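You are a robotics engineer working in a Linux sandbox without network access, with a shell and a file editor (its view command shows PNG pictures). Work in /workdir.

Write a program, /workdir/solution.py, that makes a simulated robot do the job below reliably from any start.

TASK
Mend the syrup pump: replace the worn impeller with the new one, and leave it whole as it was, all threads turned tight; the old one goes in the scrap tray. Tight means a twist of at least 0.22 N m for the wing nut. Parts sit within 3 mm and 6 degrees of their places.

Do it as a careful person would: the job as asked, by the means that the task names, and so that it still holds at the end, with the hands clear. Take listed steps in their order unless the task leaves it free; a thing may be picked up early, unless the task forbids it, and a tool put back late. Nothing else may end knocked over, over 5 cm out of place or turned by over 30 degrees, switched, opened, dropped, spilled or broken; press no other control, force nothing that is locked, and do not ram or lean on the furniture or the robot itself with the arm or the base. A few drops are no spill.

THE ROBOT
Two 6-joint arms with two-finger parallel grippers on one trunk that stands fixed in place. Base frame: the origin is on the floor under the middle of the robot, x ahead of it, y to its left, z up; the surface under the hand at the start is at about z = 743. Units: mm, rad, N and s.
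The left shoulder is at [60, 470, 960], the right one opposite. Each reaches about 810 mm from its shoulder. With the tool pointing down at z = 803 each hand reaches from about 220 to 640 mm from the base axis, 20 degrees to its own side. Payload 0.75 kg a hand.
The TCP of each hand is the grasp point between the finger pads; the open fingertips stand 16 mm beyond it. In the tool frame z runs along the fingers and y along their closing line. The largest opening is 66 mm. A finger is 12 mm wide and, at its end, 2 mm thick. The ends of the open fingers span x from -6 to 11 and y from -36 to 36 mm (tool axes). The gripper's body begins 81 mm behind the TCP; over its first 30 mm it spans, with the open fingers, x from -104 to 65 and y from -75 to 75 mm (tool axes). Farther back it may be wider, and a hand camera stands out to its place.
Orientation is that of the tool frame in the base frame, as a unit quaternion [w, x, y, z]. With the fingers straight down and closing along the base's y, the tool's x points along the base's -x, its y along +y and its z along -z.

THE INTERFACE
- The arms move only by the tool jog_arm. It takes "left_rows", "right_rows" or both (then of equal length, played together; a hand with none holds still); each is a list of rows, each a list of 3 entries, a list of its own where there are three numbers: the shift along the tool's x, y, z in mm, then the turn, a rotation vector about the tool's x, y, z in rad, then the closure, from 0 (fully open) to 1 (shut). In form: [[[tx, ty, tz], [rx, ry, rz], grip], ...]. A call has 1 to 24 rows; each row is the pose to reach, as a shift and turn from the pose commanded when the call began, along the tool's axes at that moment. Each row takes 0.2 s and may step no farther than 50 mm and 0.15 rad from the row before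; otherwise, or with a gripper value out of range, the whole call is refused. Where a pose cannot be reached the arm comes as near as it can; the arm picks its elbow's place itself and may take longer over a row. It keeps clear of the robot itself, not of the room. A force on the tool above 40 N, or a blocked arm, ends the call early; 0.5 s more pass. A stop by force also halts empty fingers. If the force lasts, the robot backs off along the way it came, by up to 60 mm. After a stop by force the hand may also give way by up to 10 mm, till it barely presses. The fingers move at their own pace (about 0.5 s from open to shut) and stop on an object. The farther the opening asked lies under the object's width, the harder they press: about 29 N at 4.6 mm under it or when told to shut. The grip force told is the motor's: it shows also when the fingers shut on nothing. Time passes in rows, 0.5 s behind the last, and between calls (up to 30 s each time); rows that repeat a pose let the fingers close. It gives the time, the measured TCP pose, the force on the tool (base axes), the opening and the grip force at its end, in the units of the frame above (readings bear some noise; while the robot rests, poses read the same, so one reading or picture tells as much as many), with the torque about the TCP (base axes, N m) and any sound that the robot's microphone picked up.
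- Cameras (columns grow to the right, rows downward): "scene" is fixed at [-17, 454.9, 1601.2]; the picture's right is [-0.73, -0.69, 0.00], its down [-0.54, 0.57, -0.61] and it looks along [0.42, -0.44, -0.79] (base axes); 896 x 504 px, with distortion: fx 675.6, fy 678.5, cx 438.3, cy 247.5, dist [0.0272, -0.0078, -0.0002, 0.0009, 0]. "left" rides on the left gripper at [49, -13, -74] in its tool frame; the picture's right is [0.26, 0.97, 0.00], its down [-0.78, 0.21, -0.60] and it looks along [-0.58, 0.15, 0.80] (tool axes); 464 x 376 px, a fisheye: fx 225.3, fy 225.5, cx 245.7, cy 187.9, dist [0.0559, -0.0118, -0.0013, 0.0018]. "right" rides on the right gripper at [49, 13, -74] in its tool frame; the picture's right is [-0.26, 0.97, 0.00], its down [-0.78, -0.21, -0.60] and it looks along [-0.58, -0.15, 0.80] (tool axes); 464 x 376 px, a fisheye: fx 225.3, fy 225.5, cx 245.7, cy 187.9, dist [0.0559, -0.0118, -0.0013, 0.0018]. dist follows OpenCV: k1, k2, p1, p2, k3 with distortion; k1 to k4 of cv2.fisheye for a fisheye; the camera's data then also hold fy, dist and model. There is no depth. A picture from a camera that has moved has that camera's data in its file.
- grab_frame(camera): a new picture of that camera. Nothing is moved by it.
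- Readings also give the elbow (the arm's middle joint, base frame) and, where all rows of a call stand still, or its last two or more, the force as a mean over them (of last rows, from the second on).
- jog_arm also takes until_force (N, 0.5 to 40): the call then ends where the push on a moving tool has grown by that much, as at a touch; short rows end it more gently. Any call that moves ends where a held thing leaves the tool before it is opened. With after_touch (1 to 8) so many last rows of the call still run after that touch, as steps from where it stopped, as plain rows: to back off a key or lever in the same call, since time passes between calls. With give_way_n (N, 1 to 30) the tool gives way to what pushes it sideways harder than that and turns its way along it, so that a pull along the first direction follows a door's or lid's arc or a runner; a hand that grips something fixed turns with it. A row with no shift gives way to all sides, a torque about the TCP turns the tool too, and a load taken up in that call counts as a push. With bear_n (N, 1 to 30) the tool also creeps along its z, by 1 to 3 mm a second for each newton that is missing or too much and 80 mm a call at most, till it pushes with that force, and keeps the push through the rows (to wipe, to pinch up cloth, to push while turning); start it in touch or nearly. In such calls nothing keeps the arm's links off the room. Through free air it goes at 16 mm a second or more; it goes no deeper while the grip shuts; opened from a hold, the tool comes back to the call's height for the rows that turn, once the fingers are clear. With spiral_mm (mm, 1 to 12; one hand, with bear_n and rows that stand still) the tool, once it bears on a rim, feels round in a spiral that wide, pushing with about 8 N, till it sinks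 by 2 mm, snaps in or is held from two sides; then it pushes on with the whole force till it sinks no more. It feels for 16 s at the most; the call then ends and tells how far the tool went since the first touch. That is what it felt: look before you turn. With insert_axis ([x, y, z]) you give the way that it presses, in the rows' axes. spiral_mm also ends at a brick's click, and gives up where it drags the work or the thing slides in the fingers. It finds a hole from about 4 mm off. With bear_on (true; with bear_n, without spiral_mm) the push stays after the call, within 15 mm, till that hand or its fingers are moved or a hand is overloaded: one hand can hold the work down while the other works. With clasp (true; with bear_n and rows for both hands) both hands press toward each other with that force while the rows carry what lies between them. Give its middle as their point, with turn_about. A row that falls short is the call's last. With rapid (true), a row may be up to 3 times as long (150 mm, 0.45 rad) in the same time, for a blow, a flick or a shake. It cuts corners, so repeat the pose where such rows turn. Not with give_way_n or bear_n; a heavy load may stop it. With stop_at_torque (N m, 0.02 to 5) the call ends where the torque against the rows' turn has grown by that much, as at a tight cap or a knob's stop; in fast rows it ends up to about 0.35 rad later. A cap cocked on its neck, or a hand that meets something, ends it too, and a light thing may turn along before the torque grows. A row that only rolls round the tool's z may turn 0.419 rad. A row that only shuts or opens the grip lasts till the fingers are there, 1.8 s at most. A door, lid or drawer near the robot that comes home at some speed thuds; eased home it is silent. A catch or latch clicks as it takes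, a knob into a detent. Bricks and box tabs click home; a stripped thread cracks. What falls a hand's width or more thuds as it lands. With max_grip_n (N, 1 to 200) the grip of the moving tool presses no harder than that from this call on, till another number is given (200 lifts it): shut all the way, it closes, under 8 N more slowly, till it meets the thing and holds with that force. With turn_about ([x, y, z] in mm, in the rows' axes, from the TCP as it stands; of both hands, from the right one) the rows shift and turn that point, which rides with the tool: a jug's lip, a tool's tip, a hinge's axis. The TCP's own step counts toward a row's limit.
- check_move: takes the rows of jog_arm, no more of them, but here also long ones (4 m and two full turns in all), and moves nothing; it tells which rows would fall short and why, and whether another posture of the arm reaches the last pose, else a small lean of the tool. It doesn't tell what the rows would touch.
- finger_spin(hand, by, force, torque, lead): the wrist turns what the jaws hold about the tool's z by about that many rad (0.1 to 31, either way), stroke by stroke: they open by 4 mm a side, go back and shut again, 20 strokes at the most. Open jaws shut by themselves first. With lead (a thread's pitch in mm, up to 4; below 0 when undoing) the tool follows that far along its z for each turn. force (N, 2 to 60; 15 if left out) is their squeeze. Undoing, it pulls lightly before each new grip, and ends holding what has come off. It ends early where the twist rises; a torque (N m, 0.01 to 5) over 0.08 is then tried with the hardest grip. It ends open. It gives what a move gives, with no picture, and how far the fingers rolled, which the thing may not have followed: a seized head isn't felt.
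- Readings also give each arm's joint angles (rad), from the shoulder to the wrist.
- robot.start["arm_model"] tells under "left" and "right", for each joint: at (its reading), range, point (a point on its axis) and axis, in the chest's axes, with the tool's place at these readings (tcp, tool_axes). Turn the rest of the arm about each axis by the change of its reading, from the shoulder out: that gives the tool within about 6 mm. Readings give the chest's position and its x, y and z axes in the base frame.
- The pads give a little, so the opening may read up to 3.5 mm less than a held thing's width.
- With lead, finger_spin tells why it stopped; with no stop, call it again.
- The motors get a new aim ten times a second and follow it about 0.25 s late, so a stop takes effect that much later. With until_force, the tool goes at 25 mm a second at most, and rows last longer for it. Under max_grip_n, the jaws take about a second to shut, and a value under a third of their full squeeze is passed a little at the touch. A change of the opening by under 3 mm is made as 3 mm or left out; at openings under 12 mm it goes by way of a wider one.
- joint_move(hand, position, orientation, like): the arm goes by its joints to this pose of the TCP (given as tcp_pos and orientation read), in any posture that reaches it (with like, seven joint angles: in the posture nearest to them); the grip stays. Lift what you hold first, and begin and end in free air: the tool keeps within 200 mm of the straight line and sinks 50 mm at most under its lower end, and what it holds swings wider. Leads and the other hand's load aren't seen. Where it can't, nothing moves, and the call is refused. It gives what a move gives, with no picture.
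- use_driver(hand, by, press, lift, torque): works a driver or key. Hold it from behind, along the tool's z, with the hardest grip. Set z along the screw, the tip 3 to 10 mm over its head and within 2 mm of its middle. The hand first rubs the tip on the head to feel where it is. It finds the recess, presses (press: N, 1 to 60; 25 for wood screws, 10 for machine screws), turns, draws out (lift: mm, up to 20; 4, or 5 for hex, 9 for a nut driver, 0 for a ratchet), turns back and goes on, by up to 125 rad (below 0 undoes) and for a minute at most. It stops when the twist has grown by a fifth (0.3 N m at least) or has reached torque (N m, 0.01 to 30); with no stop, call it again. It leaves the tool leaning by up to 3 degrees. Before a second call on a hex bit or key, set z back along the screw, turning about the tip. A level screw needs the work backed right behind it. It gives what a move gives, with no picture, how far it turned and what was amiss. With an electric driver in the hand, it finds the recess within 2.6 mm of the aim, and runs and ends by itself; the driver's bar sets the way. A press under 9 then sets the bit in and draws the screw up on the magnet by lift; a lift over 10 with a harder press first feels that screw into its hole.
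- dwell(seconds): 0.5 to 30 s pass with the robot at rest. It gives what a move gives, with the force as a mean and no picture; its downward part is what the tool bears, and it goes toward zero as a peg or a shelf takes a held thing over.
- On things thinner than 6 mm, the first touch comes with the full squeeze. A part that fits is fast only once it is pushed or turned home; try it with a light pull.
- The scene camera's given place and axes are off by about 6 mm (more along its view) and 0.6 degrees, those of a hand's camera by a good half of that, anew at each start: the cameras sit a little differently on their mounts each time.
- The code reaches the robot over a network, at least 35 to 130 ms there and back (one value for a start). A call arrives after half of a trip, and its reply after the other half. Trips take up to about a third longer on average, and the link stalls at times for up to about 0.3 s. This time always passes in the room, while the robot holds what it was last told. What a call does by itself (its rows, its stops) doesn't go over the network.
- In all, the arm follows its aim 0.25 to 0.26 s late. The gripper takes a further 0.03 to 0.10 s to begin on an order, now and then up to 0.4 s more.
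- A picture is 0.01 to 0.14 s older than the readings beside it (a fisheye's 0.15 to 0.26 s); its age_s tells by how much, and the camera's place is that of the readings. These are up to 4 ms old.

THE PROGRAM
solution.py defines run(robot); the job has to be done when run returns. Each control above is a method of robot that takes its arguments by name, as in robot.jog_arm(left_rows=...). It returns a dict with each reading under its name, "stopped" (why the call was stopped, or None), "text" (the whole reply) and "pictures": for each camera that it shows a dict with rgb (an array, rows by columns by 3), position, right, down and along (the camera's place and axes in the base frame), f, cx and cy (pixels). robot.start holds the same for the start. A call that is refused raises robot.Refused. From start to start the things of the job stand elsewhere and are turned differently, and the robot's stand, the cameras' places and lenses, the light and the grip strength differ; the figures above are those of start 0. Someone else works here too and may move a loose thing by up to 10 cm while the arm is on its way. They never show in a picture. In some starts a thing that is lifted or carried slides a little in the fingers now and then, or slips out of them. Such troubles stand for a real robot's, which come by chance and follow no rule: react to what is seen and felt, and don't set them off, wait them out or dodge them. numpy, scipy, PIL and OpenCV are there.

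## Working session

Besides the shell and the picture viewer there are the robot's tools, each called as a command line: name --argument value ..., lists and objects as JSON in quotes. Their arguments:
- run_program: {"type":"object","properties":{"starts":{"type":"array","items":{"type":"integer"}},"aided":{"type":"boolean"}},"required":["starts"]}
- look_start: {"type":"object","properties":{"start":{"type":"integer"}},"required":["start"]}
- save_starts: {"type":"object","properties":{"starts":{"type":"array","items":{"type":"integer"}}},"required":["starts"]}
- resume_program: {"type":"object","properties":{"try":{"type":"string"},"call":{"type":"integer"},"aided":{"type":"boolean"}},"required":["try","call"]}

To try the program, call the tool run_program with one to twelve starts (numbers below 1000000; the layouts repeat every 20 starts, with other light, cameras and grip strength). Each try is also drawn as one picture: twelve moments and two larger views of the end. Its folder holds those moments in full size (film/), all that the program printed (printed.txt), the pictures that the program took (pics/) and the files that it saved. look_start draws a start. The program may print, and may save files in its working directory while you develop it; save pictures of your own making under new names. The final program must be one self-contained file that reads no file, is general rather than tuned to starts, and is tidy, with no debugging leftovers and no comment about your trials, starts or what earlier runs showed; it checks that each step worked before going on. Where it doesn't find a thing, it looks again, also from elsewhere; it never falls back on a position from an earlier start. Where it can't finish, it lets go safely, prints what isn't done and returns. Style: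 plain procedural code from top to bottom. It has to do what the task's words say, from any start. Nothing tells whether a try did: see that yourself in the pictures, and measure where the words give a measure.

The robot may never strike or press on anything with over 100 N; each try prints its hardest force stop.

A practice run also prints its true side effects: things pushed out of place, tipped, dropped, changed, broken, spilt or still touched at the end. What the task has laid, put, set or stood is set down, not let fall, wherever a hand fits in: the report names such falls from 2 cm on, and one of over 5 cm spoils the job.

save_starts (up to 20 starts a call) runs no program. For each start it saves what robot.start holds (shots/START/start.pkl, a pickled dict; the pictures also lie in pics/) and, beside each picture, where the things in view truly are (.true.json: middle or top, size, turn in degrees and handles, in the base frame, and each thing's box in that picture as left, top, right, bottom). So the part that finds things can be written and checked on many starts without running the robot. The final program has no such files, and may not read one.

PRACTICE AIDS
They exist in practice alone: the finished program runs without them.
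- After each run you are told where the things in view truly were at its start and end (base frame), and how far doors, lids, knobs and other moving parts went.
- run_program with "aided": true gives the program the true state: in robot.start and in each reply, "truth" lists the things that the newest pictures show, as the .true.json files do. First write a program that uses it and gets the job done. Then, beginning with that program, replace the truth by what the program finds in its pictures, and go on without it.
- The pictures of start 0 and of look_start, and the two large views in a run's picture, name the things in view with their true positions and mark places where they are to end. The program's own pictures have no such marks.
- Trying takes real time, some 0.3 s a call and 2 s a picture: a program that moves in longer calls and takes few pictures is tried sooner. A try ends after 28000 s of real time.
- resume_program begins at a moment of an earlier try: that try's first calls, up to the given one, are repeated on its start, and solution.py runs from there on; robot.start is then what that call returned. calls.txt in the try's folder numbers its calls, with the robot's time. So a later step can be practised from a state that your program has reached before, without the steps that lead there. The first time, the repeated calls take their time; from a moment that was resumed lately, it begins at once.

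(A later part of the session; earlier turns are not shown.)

```bash
cd /workdir && wc -l src/* && ls
```

```text
  122 src/a_geometry.py
   98 src/b_shapes.py
  183 src/c_vision.py
  278 src/d_motion.py
  195 src/e_calibrate.py
  511 src/f_work.py
  168 src/g_nuts.py
  251 src/h_job.py
   10 src/z_debug.py
 1816 total
__pycache__
build.py
core.py
d.sh
dbg.py
dev_solution.py
drops.py
edit.py
endpic.py
fit0.py
fit1.py
fit2.py
fit3.py
fit4.py
fit5.py
geo.py
gm.py
harness.py
kin.py
leads.py
lint.py
mock.py
mont.py
n.sh
pics
plot.py
pm.py
q.py
refine.py
rs.sh
runs
s.sh
servo.py
shots
solution.py
src
start0
summ.py
t1.py
t2.py
t3.py
t4.py
t5.py
t6.py
t7.py
t8.py
t9.py
tmp
truth.py
zoom.py
```

```bash
cd /workdir && cat src/h_job.py
```

```text
# ---------------------------------------------------------------- the cover and the impellers

def seen_on_seat(job, arm, part, starts=(np.eye(4),)):
    """How a part lies against its seat in the pump, or None if it doesn't show there."""
    seat = job.pump @ part.seat
    view = anchor(job, arm, [(part.shape, seat)] * (job.shape is OPEN_PUMP))
    seat = job.pump @ part.seat
    pose, share, _ = best(fit_shape(view, part.shape, seat @ start, [0.4, 0.4, 2, 0.01, 0.01, 0.05],
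                                    others=[(RIM, job.pump)], tries=3) for start in starts)
    note("seat", part.name, share, to_six(inv(seat) @ pose))
    show(view, [(part.shape, pose), (RIM, job.pump)])
    return inv(seat) @ pose if share > 0.35 else None


def look_down_on_pump(job, arm):
    arm.width = 66
    place = job.pump @ shift(z=10)
    travel(job, arm, grip_pose(job.cover, place, bearing(arm, place[:3, 3]), lean_for(arm, job.cover, place, 0)))


def take_off_cover(job):
    arm = arm_at(job, job.cover)
    if job.cover.seated:
        survey(job, arm, free_spots(job, arm, job.cover)[0])
        pick_up(job, arm, job.cover, bearing(arm, job.pump[:3, 3]) - yaw_of(job.pump))
    job.shape = OPEN_PUMP
    put_aside(job, arm)


def see_worn_impeller(job):
    """Learn from the worn impeller how the shaft is turned."""
    arm = arm_at(job, job.worn)
    look_down_on_pump(job, arm)
    seen = seen_on_seat(job, arm, job.worn, [turn(z=yaw) for yaw in np.arange(-0.5, 0.51, 0.1)])
    if seen is None:
        raise Failed("the worn impeller doesn't show in the pump")
    job.worn.seat = job.new.seat = job.worn.seat @ turn(z=yaw_of(seen))
    job.worn.pose = job.pump @ job.worn.seat


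def arm_for_scrap(job, tray):
    """The arm that takes the worn impeller to the tray with the least lean of its fingers, and that lean."""
    part = job.worn
    leans = [max(lean_for(arm, part, shift(*tray), 35), lean_for(arm, part, part.pose, 40)) for arm in job.arms]
    note("leans", leans)
    return job.arms[np.argmin(leans)], min(leans)


def pass_worn_impeller(job):
    """Where neither arm gets well to both pump and tray, stand the worn impeller between the arms."""
    arm, part = arm_at(job, job.worn), job.worn
    if part.seated and arm_for_scrap(job, find_tray(job))[1] > 0.3:
        survey(job, job.arms[0], [340, job.pump[1, 3] + 200])
        lean = lean_for(arm, part, shift(*free_spots(job, arm, part)[0]), 35)
        pick_up(job, arm, part, bearing(arm, part.pose[:3, 3]) - yaw_of(part.pose), lean)
    put_aside(job, arm)


def scrap_worn_impeller(job):
    part = job.worn
    tray = find_tray(job)
    arm, lean = arm_for_scrap(job, tray)
    arm = next((other for other in job.arms if other.load), arm)
    pick_up(job, arm, part, bearing(arm, part.pose[:3, 3]) - yaw_of(part.pose), lean)
    place = carry_over(job, arm, tray)
    again = tray_middle(job)
    if again is None or norm(again - tray) > 20:
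        raise Failed("the scrap tray has moved")
    set_down(job, arm, shift(*(again - tray) / 2) @ place)
    move(job, arm, viewpoint(arm, tray, 130, 20), rest=3)
    view = look(job, arm)
    round_it = project(view, apply(inv(view.camera), part.pose[:3, 3] + lathe([(38, 0)])))
    note("in tray", sample(view.red, round_it[None]).mean())
    if not see_part(job, view, part) or sample(view.red, round_it[None]).mean() < 0.3:
        raise Failed("the worn impeller doesn't show in the scrap tray")


def put_in_impeller(job):
    arm, part = job.arms[1], job.new
    if part.seated:
        return
    pick_up(job, arm, part, bearing(arm, job.pump[:3, 3]) - yaw_of(job.pump @ part.seat),
            lean_for(arm, part, job.pump @ part.seat, 55))
    twist = to_polar(arm, job.pump @ part.seat @ inv(part.held))[5]
    goal = hover(job, arm, part.seat @ turn(z=wrap(twist, part.period) - twist), 31)
    if slide(job, arm, shift(z=19) @ goal, 7, 2, wiggles=10) > 2:
        raise Failed("the new impeller doesn't go onto the shaft")
    slide(job, arm, shift(z=10) @ goal, 18, 3)
    part.seated = True
    let_go(job, arm)


def press_impeller_home(job):
    """Push on the hub with the fingertips, and see that the impeller is down."""
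    arm, part = arm_at(job, job.new), job.new
    for attempt in range(4):
        look_down_on_pump(job, arm)
        seen = seen_on_seat(job, arm, part, [shift(z=z) for z in range(0, 25, 3)])
        if seen is None:
            raise Failed("the new impeller doesn't show in the pump")
        if attempt and seen[2, 3] < 1.2 + 0.4 * attempt:
            return
        top = job.pump @ part.seat @ shift(z=12.5)
        goal = grip_pose(part, top, bearing(arm, top[:3, 3]), lean_for(arm, part, top, 30)) @ shift(-2)
        settle(job, arm, shift(z=seen[2, 3] + 6) @ goal, 1.2, 2.0, 5)
        set_opening(job, arm, 13)
        slide(job, arm, shift(z=-4) @ goal, 26 + attempt, 2.5)
        ease(job, arm)
    raise Failed("the new impeller doesn't go home")


def put_on_cover(job):
    arm, part = arm_at(job, job.cover), job.cover
    pick_up(job, arm, part, bearing(arm, job.pump[:3, 3]) - yaw_of(job.pump),
            lean_for(arm, part, job.pump @ part.seat, 42))
    goal = hover(job, arm, part.seat, 19)
    if slide(job, arm, shift(z=3) @ goal, 5, wiggles=12) > 0:
        raise Failed("the cover doesn't go over the studs")
    slide(job, arm, shift(z=-4) @ goal, 8, 2)
    part.seated = True
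    let_go(job, arm)
    look_down_on_pump(job, arm)
    seen = seen_on_seat(job, arm, part, [shift(z=z) for z in range(0, 17, 4)])
    if seen is None or seen[2, 3] > 2.5:
        raise Failed("the cover doesn't lie flat")
    job.shape = SHUT_PUMP


def check_pump(job):
    """See from above that all three nuts are down on the cover."""
    arm = arm_at(job, job.cover)
    arm.width, doubtful = 66, job.nuts
    for twist in (0, 0.8, -0.8):
        travel(job, arm, viewpoint(arm, job.pump[:3, 3], 85, 20, twist))
        view = anchor(job, arm)
        doubtful = [nut for nut in doubtful if see_nut(job, view, nut) > 2.5]
        if not doubtful:
            return
    raise Failed("a wing nut doesn't show down on the cover")


# ---------------------------------------------------------------- the job

def take_stock(job):
    """List the parts, chart the table and find the new impeller before anything is opened."""
    for part in job.parts:
        if part.seated:
            part.pose = job.pump @ part.seat
    left, right = job.arms
    if any(arm_at(job, nut) is left for nut in job.nuts):
        survey(job, left, left.shoulder[:2] + [325, -60])
        survey(job, left, left.shoulder[:2] + [325, 200])
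    survey(job, right, right.shoulder[:2] + [325, -220])
    job.new.pose = shift(*right.shoulder[:2] + [325, 40], job.table)
    find_part(job, job.new)


def recover(job):
    """After a mishap, open the hands that carry nothing loose, and lift them clear."""
    for arm in job.arms:
        if arm.parked:
            continue
        ease(job, arm)
        part = arm.load
        if part:
            part.pose = tool_pose(job, arm) @ part.held
            part.dropped = opening(job, arm) < 1 and not part.seated
            if over_seat(job, part) and not part.seated and not part.dropped:
                part.seated = not pull(job, arm, 8, 8)
            if part.seated or part.dropped:
                arm.load = None
        if not arm.load:
            set_opening(job, arm, max(WING_ROOM * job.scale, opening(job, arm)))
        move(job, arm, raised(arm, arm.goal, min(arm.goal[2, 3] + 45, job.pump[2, 3] + 95)), step=8)


def tidy_up(job):
    """Lay down what is in a makeshift grip, find what has dropped, and take it off the pump if it lies there."""
    for arm in job.arms:
        if arm.load and arm.load.lay is not None:
            put_aside(job, arm)
    for part in job.parts:
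        if not part.dropped:
            continue
        arm = arm_at(job, part)
        if norm(gap(part.pose, job.pump)[:2]) < 130 and find_on_pump(job, part):
            pick_up(job, arm, part, bearing(arm, part.pose[:3, 3]) - yaw_of(part.pose))
            put_aside(job, arm)
        else:
            find_part(job, part)
        part.dropped = False


def persist(job, step, *arguments):
    """Do a step, trying anew after each mishap. Gives what keeps it from being done, or None."""
    trouble = None
    for attempt in range(5):
        try:
            if trouble:
                recover(job)
                tidy_up(job)
            step(job, *arguments)
            return None
        except (Failed, job.robot.Refused) as error:
            trouble = str(error)
            note("TROUBLE", step.__name__, trouble)
    return trouble


def list_steps(job):
    left, right = job.arms
    return [("calibrate the right arm", calibrate, right),
            ("calibrate the left arm", calibrate, left),
            ("find the new impeller", take_stock),
            *[("take off wing nut %d" % k, take_off_nut, nut) for k, nut in enumerate(job.nuts, 1)],
            ("take off the cover", take_off_cover),
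            ("find the worn impeller", see_worn_impeller),
            ("bring the worn impeller within reach of the tray", pass_worn_impeller),
            ("put the worn impeller in the scrap tray", scrap_worn_impeller),
            ("put the new impeller on the shaft", put_in_impeller),
            ("press the new impeller home", press_impeller_home),
            ("put the cover on", put_on_cover),
            *[("turn wing nut %d tight" % k, put_on_nut, nut) for k, nut in enumerate(job.nuts, 1)],
            ("see that the pump is whole", check_pump)]


def work(job, first=0):
    steps = list_steps(job)
    for k, (name, step, *arguments) in list(enumerate(steps))[first:]:
        checkpoint(job, "%d %s" % (k, name))
        trouble = persist(job, step, *arguments)
        if trouble:
            print("Gave up: %s. Not done: %s." % (trouble, "; ".join(rest[0] for rest in steps[k:])))
            persist(job, recover)
            break
    checkpoint(job, "99 end")
    for step in (put_aside, park):
        for arm in job.arms:
            persist(job, step, arm)


def run(robot):
    job = start_job(robot)
    job.nuts = [make_part("wing nut", NUT, 7.5, 14.6, np.pi, stud, 8) for stud in STUDS]
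    job.cover = make_part("cover", COVER, 20, 34, 2 * np.pi / 3, COVER_SEAT, 16)
    job.worn = make_part("worn impeller", IMPELLER, 37.5, 21, np.pi / 3, IMPELLER_SEAT, 28)
    job.new = make_part("new impeller", IMPELLER, 37.5, 21, np.pi / 3, IMPELLER_SEAT, 28, seated=False)
    job.parts = [*job.nuts, job.cover, job.worn, job.new]
    work(job)
```

```bash
cd /workdir && cat src/f_work.py
```

```text
# ---------------------------------------------------------------- handling parts

def make_part(name, shape, hold, girth, period, seat, depth, seated=True):
    """A part that is gripped at height hold, where it is girth wide, and that looks the same every period.

    seat is its place in the pump's frame, into which it slides by depth; pose is where it was last seen.
    held is its pose in the hand, and lay, after a makeshift grip, how it is to be laid down.
    """
    return SimpleNamespace(name=name, shape=shape, hold=hold, girth=girth, period=period, seat=seat, depth=depth,
                           seated=seated, pose=None, held=None, lay=None, dropped=False)


def arm_at(job, part):
    """The arm that works at a part's seat: the right one, if it gets there with its fingers upright."""
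    point = (job.pump @ part.seat)[:3, 3]
    left, right = job.arms
    return right if stretch(right, point) < max(545, stretch(left, point)) else left


def tumbled(part):
    return bool(tilt_of(rigid(part.pose)) > 1)


def turned_like(part, pose, other):
    """Of the poses in which a part looks the same, the one that is turned most like another."""
    turned = yaw_of(pose) - yaw_of(other)
    return pose @ turn(z=wrap(turned, part.period) - turned)


def over_seat(job, part):
    """Whether a part is so near its seat that it may have sunk onto it."""
    return norm(gap(part.pose, job.pump @ part.seat)[:3]) < part.depth + 1


def footing(part):
    """The frame on the table under a tumbled part, with x the way that it has fallen."""
    corners = apply(part.pose, np.vstack(part.shape.solids))
    x, y = part.pose[:2, 1 if tilt_of(rigid(part.pose)) > 2.8 else 2]
    return standing([*corners[:, :2].mean(0), corners[:, 2].min(), np.arctan2(y, x)])


def pump_bodies(job):
    return [(SHUT_PUMP if job.cover.seated else OPEN_PUMP, job.pump), (STUD_ENDS, job.pump),
            *[(NUT_BULK, job.pump @ nut.seat) for nut in job.nuts if nut.seated]]


def loose_bodies(job, part):
    """The loose parts but this one, as (shape, pose) bodies."""
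    return [(other.shape, other.pose) for other in job.parts if other is not part and not other.seated]


def obstacles(job, part):
    return pump_bodies(job) + loose_bodies(job, part)


def hand_room(pose, width, bodies):
    """How far the open hand stays from these bodies on its way straight down to a pose."""
    fingers = [apply(side, FINGER_BULK.edges[:, :3]) for side in finger_poses(width)]
    points = np.vstack([apply(shift(z=z) @ pose, np.vstack([PALM, *fingers])) for z in range(0, 140, 10)])
    return min((apply(inv(at), points) @ faces[:, :3].T + faces[:, 3]).max(1).min()
               for shape, at in bodies for faces in shape.planes)


def workable(job, arm, part, pose, width):
    """Whether the hand gets down to a pose clear of the trunk and of other things, in an easy posture."""
    if overreach(arm, pose) > -10 or apply(pose, PALM)[:, 0].min() < 130:
        return False
    for way in (pose, raised(arm, pose, job.pump[2, 3] + 95)):
        angles = joints_for(arm, way)
        if (abs(angles) > [2, 1.15, 2.55, 1.6, 2.1, 2.8]).any() or angles[4] < 0.3:
            return False
    return all(hand_room(shift(z=7) @ pose, span, obstacles(job, part)) > 5.5 for span in (0, width))


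def free_spots(job, arm, part):
    """Bare places for a part in easy reach, the best first: the board for the cover, the table for the rest.

    Nuts keep off the place that the cover will need. What the other arm may need goes where both get to it.
    """
    room, board = room_for(job, part), on_board(job)
    from_pump, from_arm = norm(CELLS - job.pump[:2, 3]), norm(CELLS - arm.shoulder[:2])
    if part.shape is NUT and job.worn.seated:
        taken = free_spots(job, arm_at(job, job.cover), job.cover)[0]
        room = np.minimum(room, norm(CELLS - taken[:2]) - (COVER.radius + part.shape.radius) * job.scale)
    if part is job.worn or arm is not (job.arms[1] if part is job.new else arm_at(job, part)):
        from_arm = np.max([norm(CELLS - either.shoulder[:2]) for either in job.arms], axis=0) - 160
    fit = (room > 6) & (from_pump > 200) & (abs(from_arm - 390) < 110) & (abs(CELLS[..., 0] - 385) < 75)
    if not fit.any():
        raise Failed("there is no room to put down the " + part.name)
    cost = (0.3 * from_pump + 0.5 * abs(CELLS[..., 0] - 385) + 8 * np.maximum(30 - room, 0)
            + 2 * np.maximum(from_arm - 420, 0) + 100 * (board != (part.shape is COVER)))
    return np.c_[CELLS[fit], job.table + 8 * board[fit]][np.argsort(cost[fit])]


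def see_part(job, view, part):
    """Update a part's pose from a close view. Gives whether it is still about there."""
    if part.seated:
        part.pose = job.pump @ part.seat
        return True
    start, rests, tilt = part.pose, [np.eye(4)], 0.04
    if tumbled(part):
        start, rests = sized(footing(part), job.scale), part.shape.tumbles
    elif tilt_of(rigid(start)) < 0.06:
        start, tilt = sized(standing([*start[:3, 3], yaw_of(start)]), job.scale), 0.004
    near, fits = np.arange(-12, 12.1, 1.5), []
    nudges = to_poses(grid(near, near, [-4, 0, 4], [0], [0], np.arange(-3, 4) * 1.5 / part.shape.radius))
    for rest in rests:
        fits += [fit_shape(view, part.shape, start @ rest, [2.5, 2.5, 3, tilt, tilt, 0.08], (8, 6, 4, 3, 2), tries=12),
                 search_shape(view, part.shape, start @ nudges @ rest, [1.5, 1.5, 3, tilt, tilt, 0.05])]
    pose, share = best(fits)[:2]
    note("see", part.name, share, share, to_six(inv(part.pose) @ pose), tilt_of(rigid(pose)))
    show(view, [(part.shape, pose)])
    if share > 0.37:
        part.pose = pose
    return share > 0.37


def likely_places(job, view, part, middle, radius):
    """The places round a point, at its height, where the colours suit a part and nothing else is known to be."""
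    busy = cv2.dilate(1 - bare(view), np.ones((25, 25) if part.shape is COVER else (5, 5)))
    sign = {"wing nut": view.gold, "cover": busy, "worn impeller": busy * cv2.dilate(view.brown, np.ones((9, 9))),
            "new impeller": busy * (1 - view.brown)}[part.name]
    points = CELLS[norm(CELLS - middle[:2]) < radius]
    tops = np.c_[points, np.full(len(points), middle[2] + part.hold)]
    for margin in lathe([(part.shape.radius / 2, 0)], 6) if part.shape is IMPELLER else [0]:
        tops = tops[~hidden(view, tops + margin, pump_bodies(job))]
    for shape, pose in loose_bodies(job, part):
        tops = tops[norm(tops[:, :2] - pose[:2, 3]) > 1.4 * shape.radius]
    if len(tops):
        tops = tops[sample(cv2.blur(sign, (9, 9)), project(view, apply(inv(view.camera), tops))[:, None])[:, 0] > 0.3]
    return tops - part.hold * UP


def spot_part(job, view, part, points, rests):
    """Search a view from above for a part that rests in one of these ways at a point. Gives its pose and share."""
    poses, merit, fits = [], [], [(part.pose, 0.0)]
    if not len(points) or not rests:
        return fits[0]
    overhead = SimpleNamespace(**{**vars(view), "camera": pointing([0, 0, 300], 0.0), "blockers": []})
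    places = to_poses(np.c_[points, 0 * points])
    for rest in rests:
        edges = outline(overhead, part.shape, rest)
        edges = edges[abs(edges[:, 3:6] @ rest[2, :3]) < 0.7]
        for yaw in np.arange(0, 2 * np.pi if tilt_of(rest) else part.period, 2.4 / part.shape.radius):
            poses.append(sized(turn(z=yaw), job.scale) @ rest)
            merit.append(edge_merit(view, edges, places @ poses[-1], 270 / (view.camera[2, 3] - points[0, 2])))
    merit = np.array(merit)
    while len(fits) < 5 and merit.max() > 0.1:
        k, j = np.unravel_index(merit.argmax(), merit.shape)
        merit[:, norm(points - points[j]) < 8] = 0
        tilt = 0.02 if part.shape is NUT else 0.12
        fits.append(fit_shape(view, part.shape, places[j] @ poses[k], [2, 2, 3, tilt, tilt, 0.08], tries=10)[:2])
    return best(fits)


def sight_part(job, arm, part):
    """See how a loose part lies, from as close as the hand safely gets. Gives whether it is there."""
    point = np.r_[max(part.pose[0, 3], 260), part.pose[1:3, 3]]
    for above in (65, 100, 140, 180):
        stand = viewpoint(arm, point, part.hold + above, 20)
        if hand_room(stand, arm.width, obstacles(job, part)) > 15:
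            break
    travel(job, arm, stand)
    view = look(job, arm)
    points = likely_places(job, view, part, np.r_[part.pose[:2, 3], max(footing(part)[2, 3], job.table)], 50)
    pose, share = best(spot_part(job, view, part, points, [rest]) for rest in [np.eye(4), *part.shape.tumbles])
    note("sighted", part.name, pose[:3, 3], tilt_of(rigid(pose)), share)
    if share < (0.5 if part.shape is IMPELLER else 0.31):
        show(view, [(part.shape, pose)])
        return False
    part.pose = turned_like(part, pose, part.pose)
    see_part(job, view, part)
    return True


def stations(job, near):
    """Places from which to survey the table, the nearest first, each with its arm."""
    places = [near[:2] + step for step in ([0, 0], [0, -200], [0, 200], [110, 0], [-110, 0], [0, -400], [0, 400])]
    return [(job.arms[int(y < 0)], [np.clip(x, 340, 480), y]) for x, y in places if abs(y) < 820]


def find_part(job, part):
    """Search the table for a loose part, outward from where it was last. A doubtful find gets a closer look."""
    last = part.pose
    for arm, middle in stations(job, last[:3, 3]):
        views = survey(job, arm, middle)
        places = [likely_places(job, view, part, [*view.camera[:2, 3], job.table + 4], 230) for view in views]
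        for rests in ([np.eye(4)], part.shape.tumbles):
            pose, share = best(spot_part(job, view, part, points, rests) for view, points in zip(views, places))
            note("find", part.name, pose[:3, 3], tilt_of(rigid(pose)), share, [])
            part.pose = turned_like(part, pose, last)
            if (share > 0.5 and not tumbled(part)) or (share > 0.27 and sight_part(job, arm, part)):
                return
    part.pose = last
    raise Failed("the %s is nowhere to be seen" % part.name)


def find_on_pump(job, part):
    """Search the top of the pump for a part that has dropped. Gives whether it lies there."""
    arm = arm_at(job, part)
    travel(job, arm, viewpoint(arm, job.pump[:3, 3], 100, 10))
    view = look(job, arm)
    levels = apply(job.pump, grid([0], [0], part.seat[2, 3] + np.linspace(0, part.depth, 3)))
    points = np.vstack([likely_places(job, view, part, level, 70 if part.shape is NUT else 36) for level in levels])
    pose, share = best(spot_part(job, view, part, points, rests) for rests in ([np.eye(4)], part.shape.tumbles))
    note("on pump", part.name, share, to_six(inv(job.pump @ part.seat) @ pose))
    show(view, [(part.shape, pose)])
    if share > 0.42:
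        part.pose = turned_like(part, pose, part.pose)
    return share > 0.42


def tray_middle(job):
    """The middle of the scrap tray's floor on the map, or None."""
    red = cv2.morphologyEx(np.uint8(job.ground[..., 2] > 0.25), cv2.MORPH_OPEN, np.ones((6, 6)))
    for contour in cv2.findContours(red, cv2.RETR_EXTERNAL, cv2.CHAIN_APPROX_SIMPLE)[0]:
        if cv2.minEnclosingCircle(contour)[1] * CELL < 125:
            cv2.fillConvexPoly(red, cv2.convexHull(contour), 1)
    room = clearance(cv2.morphologyEx(red, cv2.MORPH_CLOSE, np.ones((7, 7))))
    note("tray", room.max(), CELLS[room > room.max() - 12].mean(0))
    return np.r_[CELLS[room > room.max() - 12].mean(0), job.table + 4] if room.max() > 42 else None


def find_tray(job):
    for arm, middle in stations(job, job.pump[:2, 3] + [90, 280]):
        survey(job, arm, middle)
        if tray_middle(job) is not None:
            return tray_middle(job)
    raise Failed("the scrap tray is nowhere to be seen")


def grip_pose(part, pose, heading, lean=0.0):
    """The tool pose that grips a part at this pose, the fingers leaning out toward the heading."""
    return (rigid(pose @ shift(z=part.hold)) @ turn(z=heading - yaw_of(pose)) @ turn(y=np.pi - lean)
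            @ shift(0 if part.shape is NUT else -1, 0, -10))


def heading_for(arm, part, pose, twist=0.0):
    """The heading in line with the part that comes nearest to this twist of the wrist."""
    wanted = bearing(arm, pose[:3, 3]) + twist
    return wanted + wrap(yaw_of(pose) - wanted, part.period)


def chart(job, view):
    """Enter in the map of the table how bare, blue and red it looks below this view."""
    height = view.camera[2, 3] - job.table
    points = np.dstack([CELLS, np.full(CELLS.shape[:2], job.table + 4)])
    shown = norm(CELLS - view.camera[:2, 3]) < 1.3 * height
    shown[shown] = ~hidden(view, points[shown], [(job.shape, job.pump), *carried(view)])
    shown = clearance(shown) > CELL + 0.035 * height
    pixels = project(view, apply(inv(view.camera), points[shown]))
    job.ground[shown] = sample(np.dstack([bare(view), view.blue, view.red]), pixels[:, None])[:, 0]


def survey(job, arm, middle):
    """Views of the table round a point, from high above."""
    views = []
    for back in (70, -20):
        travel(job, arm, pointing([max(middle[0] - back, 290), middle[1], job.table + 250], 0.0))
        views.append(look(job, arm))
        chart(job, views[-1])
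    return views


def on_board(job):
    return cv2.blur(job.ground[..., 1], (7, 7)) > 0.5


def room_for(job, part):
    """For each cell of the map, how far a part that stood there would be from anything else.

    The cover's ears may hang over the edge of the board.
    """
    room = clearance(job.ground[..., 0] > 0.5)
    if part.shape is COVER:
        without_lines = cv2.morphologyEx(job.ground[..., 0], cv2.MORPH_CLOSE, np.ones((5, 5)))
        room = np.where(on_board(job), np.minimum(room + 24, clearance(without_lines > 0.5)), room)
    for shape, pose in loose_bodies(job, part):
        room = np.minimum(room, norm(CELLS - pose[:2, 3]) - shape.radius * job.scale)
    return room - part.shape.radius * job.scale


def lean_for(arm, part, pose, rise):
    """The lean of the fingers with which the arm gets to a part at this pose and this much above it.

    A slight lean is better than a nearly straight elbow.
    """
    for lean in np.arange(0, 0.66, 0.02):
        grip = shift(z=rise) @ grip_pose(part, pose, bearing(arm, pose[:3, 3]), lean)
        if overreach(arm, grip) < min(70 * lean - 35, 0):
            return lean
    return np.inf


def shut_on(job, arm, part):
    """Shut the fingers. Gives whether they hold the part where they should."""
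    width = set_opening(job, arm, 0)
    note("shut", part.name, width, job.reading[arm.name + "_finger_force"])
    return 0.68 * part.girth < width < part.girth * job.scale + 2.5


def see_held(job, arm, view):
    """Measure how the load sits in the fingers. Gives whether it shows there."""
    part, pinch, fits = arm.load, shift(z=10), []
    centred = shift(y=-apply(part.held, [0, 0, part.hold])[1]) @ part.held
    for swings in ([0], [-0.24, -0.16, -0.08, 0.08, 0.16, 0.24]):
        slips = to_poses(grid(np.arange(-4, 4.1), [0], np.arange(-6, 12.1, 1.5), [0], swings,
                              np.arange(-7, 8) * 1.4 / part.shape.radius))
        fits.append(search_shape(view, part.shape, view.tool @ pinch @ slips @ inv(pinch) @ centred,
                                 [1, 0.7, 1.5, 0.02, 0.02, 0.05]))
        pose, share = best(fits)
        if share > 0.45:
            break
    note("held", share, to_six(inv(view.tool @ part.held) @ pose))
    show(view, [(part.shape, pose), (job.shape, job.pump)])
    if share > 0.35:
        part.held = inv(view.tool) @ pose
    return share > 0.35


def pull(job, arm, rise, *forces, wiggles=0):
    """Pull on what is gripped, with these forces in turn. Gives whether it came up."""
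    goal = shift(z=rise) @ tool_pose(job, arm)
    came = any(slide(job, arm, goal, force, 2.5, wiggles, way=1) == 0 for force in forces)
    ease(job, arm)
    return came


def pick_up(job, arm, part, aside=0.0, lean=0.0):
    """Grip a part, with the hand turned this far aside from it, and lift it clear."""
    if arm.load is part:
        return
    for attempt in range(10):
        arm.width, on_table = part.girth + 26, part.pose[2, 3] < job.table + 50
        ahead = bearing(arm, part.pose[:3, 3])
        heading = ahead + wrap(yaw_of(part.pose) + aside - ahead, 2 * np.pi if part.shape is COVER else part.period)
        slant = lean_for(arm, part, part.pose, 12 + part.depth * over_seat(job, part))
        grip = inv(part.pose) @ grip_pose(part, part.pose, heading, min(max(lean, slant), 0.66))
        cramped = on_table and hand_room(part.pose @ grip, arm.width, obstacles(job, part)) < 4
        if not part.seated and (tumbled(part) or cramped or slant == np.inf):
            retrieve(job, part)
            continue
        travel(job, arm, shift(z=50) @ part.pose @ grip)
        for above, near in ((8, 2.0), (0, 1.1)):
            if not see_part(job, (anchor if part.seated else look)(job, arm), part):
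                find_part(job, part)
                break
            settle(job, arm, shift(z=above) @ part.pose @ grip, near, 1.3 * near, 5)
        else:
            if shut_on(job, arm, part):
                arm.load, part.held, part.lay = part, inv(grip), None
                if over_seat(job, part) and not pull(job, arm, part.depth + 3, 10, 14, 19, 25, wiggles=6):
                    raise Failed("the %s doesn't come out" % part.name)
                part.seated = False
                move(job, arm, raised(arm, arm.goal, arm.goal[2, 3] + 30), step=12)
                return
            set_opening(job, arm, part.girth + 26)
    raise Failed("the fingers don't get hold of the " + part.name)


def let_go(job, arm):
    ease(job, arm)
    part = arm.load
    part.pose, arm.load = tool_pose(job, arm) @ part.held, None
    set_opening(job, arm, max(part.girth, opening(job, arm)) + 18)
    move(job, arm, raised(arm, arm.goal, arm.goal[2, 3] + 35), step=12)


def hover(job, arm, seat, above):
    """Bring the load exactly over its seat in the pump. Gives the tool's pose with the load seated."""
    part = arm.load
    travel(job, arm, job.pump @ shift(z=above + 22) @ seat @ inv(part.held))
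    for extra, near in ((4, 1.0), (0, 0.6)):
        see_held(job, arm, anchor(job, arm))
        goal = job.pump @ shift(z=above + extra) @ seat @ inv(part.held)
        if overreach(arm, goal) > 3:
            put_aside(job, arm)
            raise Failed("the %s has swung in the fingers" % part.name)
        settle(job, arm, goal, near, 1.3, 5)
    return job.pump @ seat @ inv(part.held)


def place_at(job, arm, spot, twist=0.0, lay=np.eye(4)):
    """The load's pose on a spot, for this twist of the wrist."""
    lay = grounded(arm.load.shape.solids, sized(lay, job.scale))
    return standing([*spot, twist - to_polar(arm, shift(*spot) @ lay @ inv(arm.load.held))[5]]) @ lay


def carry_over(job, arm, spot):
    """Hold the load over a spot and chart what lies round it. Gives the load's pose on the spot."""
    place = place_at(job, arm, spot)
    travel(job, arm, shift(z=60) @ place @ inv(arm.load.held))
    view = look(job, arm)
    see_held(job, arm, view)
    chart(job, view)
    return place


def set_down(job, arm, place):
    """Lower the load at a place till it stands, and let go."""
    goal = place @ inv(arm.load.held)
    move(job, arm, raised(arm, shift(z=28) @ goal, 0), rest=1)
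    settle(job, arm, shift(z=8) @ goal, 2.5, 2.5, 4)
    if slide(job, arm, shift(z=-18) @ goal, 6, 2) == 0:
        raise Failed("nothing bears the " + arm.load.name)
    let_go(job, arm)


def roomy_place(job, arm):
    """A place for a load in a makeshift grip, where the hand has room, also to stand it up later."""
    part = arm.load
    for spot in free_spots(job, arm, part)[::60]:
        for twist in (0, 1.6, -1.6, 2, -2, 0.8, -0.8, 2.5, -2.5):
            laid = SimpleNamespace(**{**vars(part), "pose": place_at(job, arm, spot, twist, part.lay)})
            poses = [laid.pose @ inv(part.held), *makeshift_grips(laid)[:tumbled(laid)]]
            if all(workable(job, arm, part, pose, WIDE) for pose in poses):
                return laid.pose
    raise Failed("there is no room to lay down the " + part.name)


def lay_down(job, arm):
    """Put down a load from a makeshift grip. If it leans only a little, it tips onto its foot."""
    part, place = arm.load, roomy_place(job, arm)
    goal = place @ inv(part.held)
    note("lay", place[:3, 3], tilt_of(rigid(place)), joints_for(arm, goal))
    travel(job, arm, raised(arm, goal, job.pump[2, 3] + 95))
    set_down(job, arm, place)
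    move(job, arm, raised(arm, arm.goal, job.pump[2, 3] + 95))
    if not tumbled(part):
        part.pose = sized(standing([*part.pose[:2, 3], footing(part)[2, 3], yaw_of(part.pose)]), job.scale)


def put_aside(job, arm):
    """Put the load, if there is one, on a free spot."""
    if arm.load and arm.load.lay is not None:
        lay_down(job, arm)
    if not arm.load:
        return
    for attempt in range(4):
        spot = free_spots(job, arm, arm.load)[0]
        place = carry_over(job, arm, spot)
        note("aside", spot, room_for(job, arm.load)[norm(CELLS - spot[:2]) < CELL].min())
        if room_for(job, arm.load)[norm(CELLS - spot[:2]) < CELL].min() > 2:
            set_down(job, arm, place)
            return
    raise Failed("there is no room to put down the " + arm.load.name)


def makeshift_grips(part):
    """Tool poses that pinch a tumbled or cramped part, the best first: a nut by its wings, an impeller by two vanes.

    The first leans far enough to stand a tumbled part up.
    """
    if not tumbled(part):
        point, heading = apply(part.pose, [0, 0, part.hold - 5]), yaw_of(part.pose)
    else:
        point, heading = apply(part.pose, [0, 0, 14]), yaw_of(footing(part))
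        if part.shape is NUT:
            point[2] = footing(part)[2, 3]
        else:
            point += 15 * np.cross(part.pose[:3, 2], footing(part)[:3, 1])
    points = [point, *apply(part.pose, [(15, 0, 14), (-15, 0, 14)])][:3 if part.shape is NUT else 1]
    ways = [(point, -0.66, 0, 0)]
    for skew in (0, 0.25, -0.25, 0.5):
        ways += [(at, lean, side, quarters + skew) for side in (0, 0.25, -0.25) for at in points
                 for lean in (0, 0.3, -0.3, 0.6, -0.6) for quarters in (0, 2, 1, 3)]
    return [pointing(at, heading + quarters * np.pi / 2) @ turn(y=-lean) @ turn(x=side)
            @ shift(-3 - 5 * np.sign(lean), 0, -15.5) for at, lean, side, quarters in ways]


def choose_grip(job, arm, part):
    """The number of the first makeshift grip that the hand can get to, and the opening that it needs."""
    for k, pose in list(enumerate(makeshift_grips(part)))[not tumbled(part):]:
        for width in (WIDE, 48, 38, 28, 16):
            if hand_room(pose, width, [(part.shape, part.pose)]) < 3.5:
                break
            if workable(job, arm, part, pose, width):
                return k, width
    raise Failed("the hand can't get at the " + part.name)


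def retrieve(job, part):
    """Try to take a tumbled, cramped or far part to a free spot: upright if the grip allows, and else as it lay."""
    arm = min(job.arms, key=lambda arm: stretch(arm, part.pose[:3, 3]))
    arm.width = WIDE
    if not sight_part(job, arm, part):
        find_part(job, part)
        return
    k, width = choose_grip(job, arm, part)
    pose, arm.width = makeshift_grips(part)[k], width
    note("retrieve", k, part.pose[:3, 3], tilt_of(rigid(part.pose)), joints_for(arm, pose))
    travel(job, arm, raised(arm, pose, job.pump[2, 3] + 95))
    move(job, arm, raised(arm, shift(z=40) @ pose, 0), step=15, rest=3)
    for above in (26, 16):
        see_part(job, look(job, arm), part)
        pose = makeshift_grips(part)[k]
        settle(job, arm, shift(z=above) @ pose, 1.5, 2.0, 3)
    slide(job, arm, shift(z=-4 * (part.shape is NUT)) @ pose, 4, 2.5)
    ease(job, arm)
    pinched = set_opening(job, arm, 0) > 1
    note("pinch", opening(job, arm), gap(pose, tool_pose(job, arm))[:3])
    if pinched:
        arm.load, part.held, part.lay = part, inv(tool_pose(job, arm)) @ part.pose, np.eye(4)
        if tumbled(part):
            part.lay = turn(y=-1.56 * (k == 0)) @ inv(footing(part)) @ rigid(part.pose)
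    else:
        set_opening(job, arm, width)
    move(job, arm, raised(arm, arm.goal, job.pump[2, 3] + 95), step=15)
    put_aside(job, arm)
```

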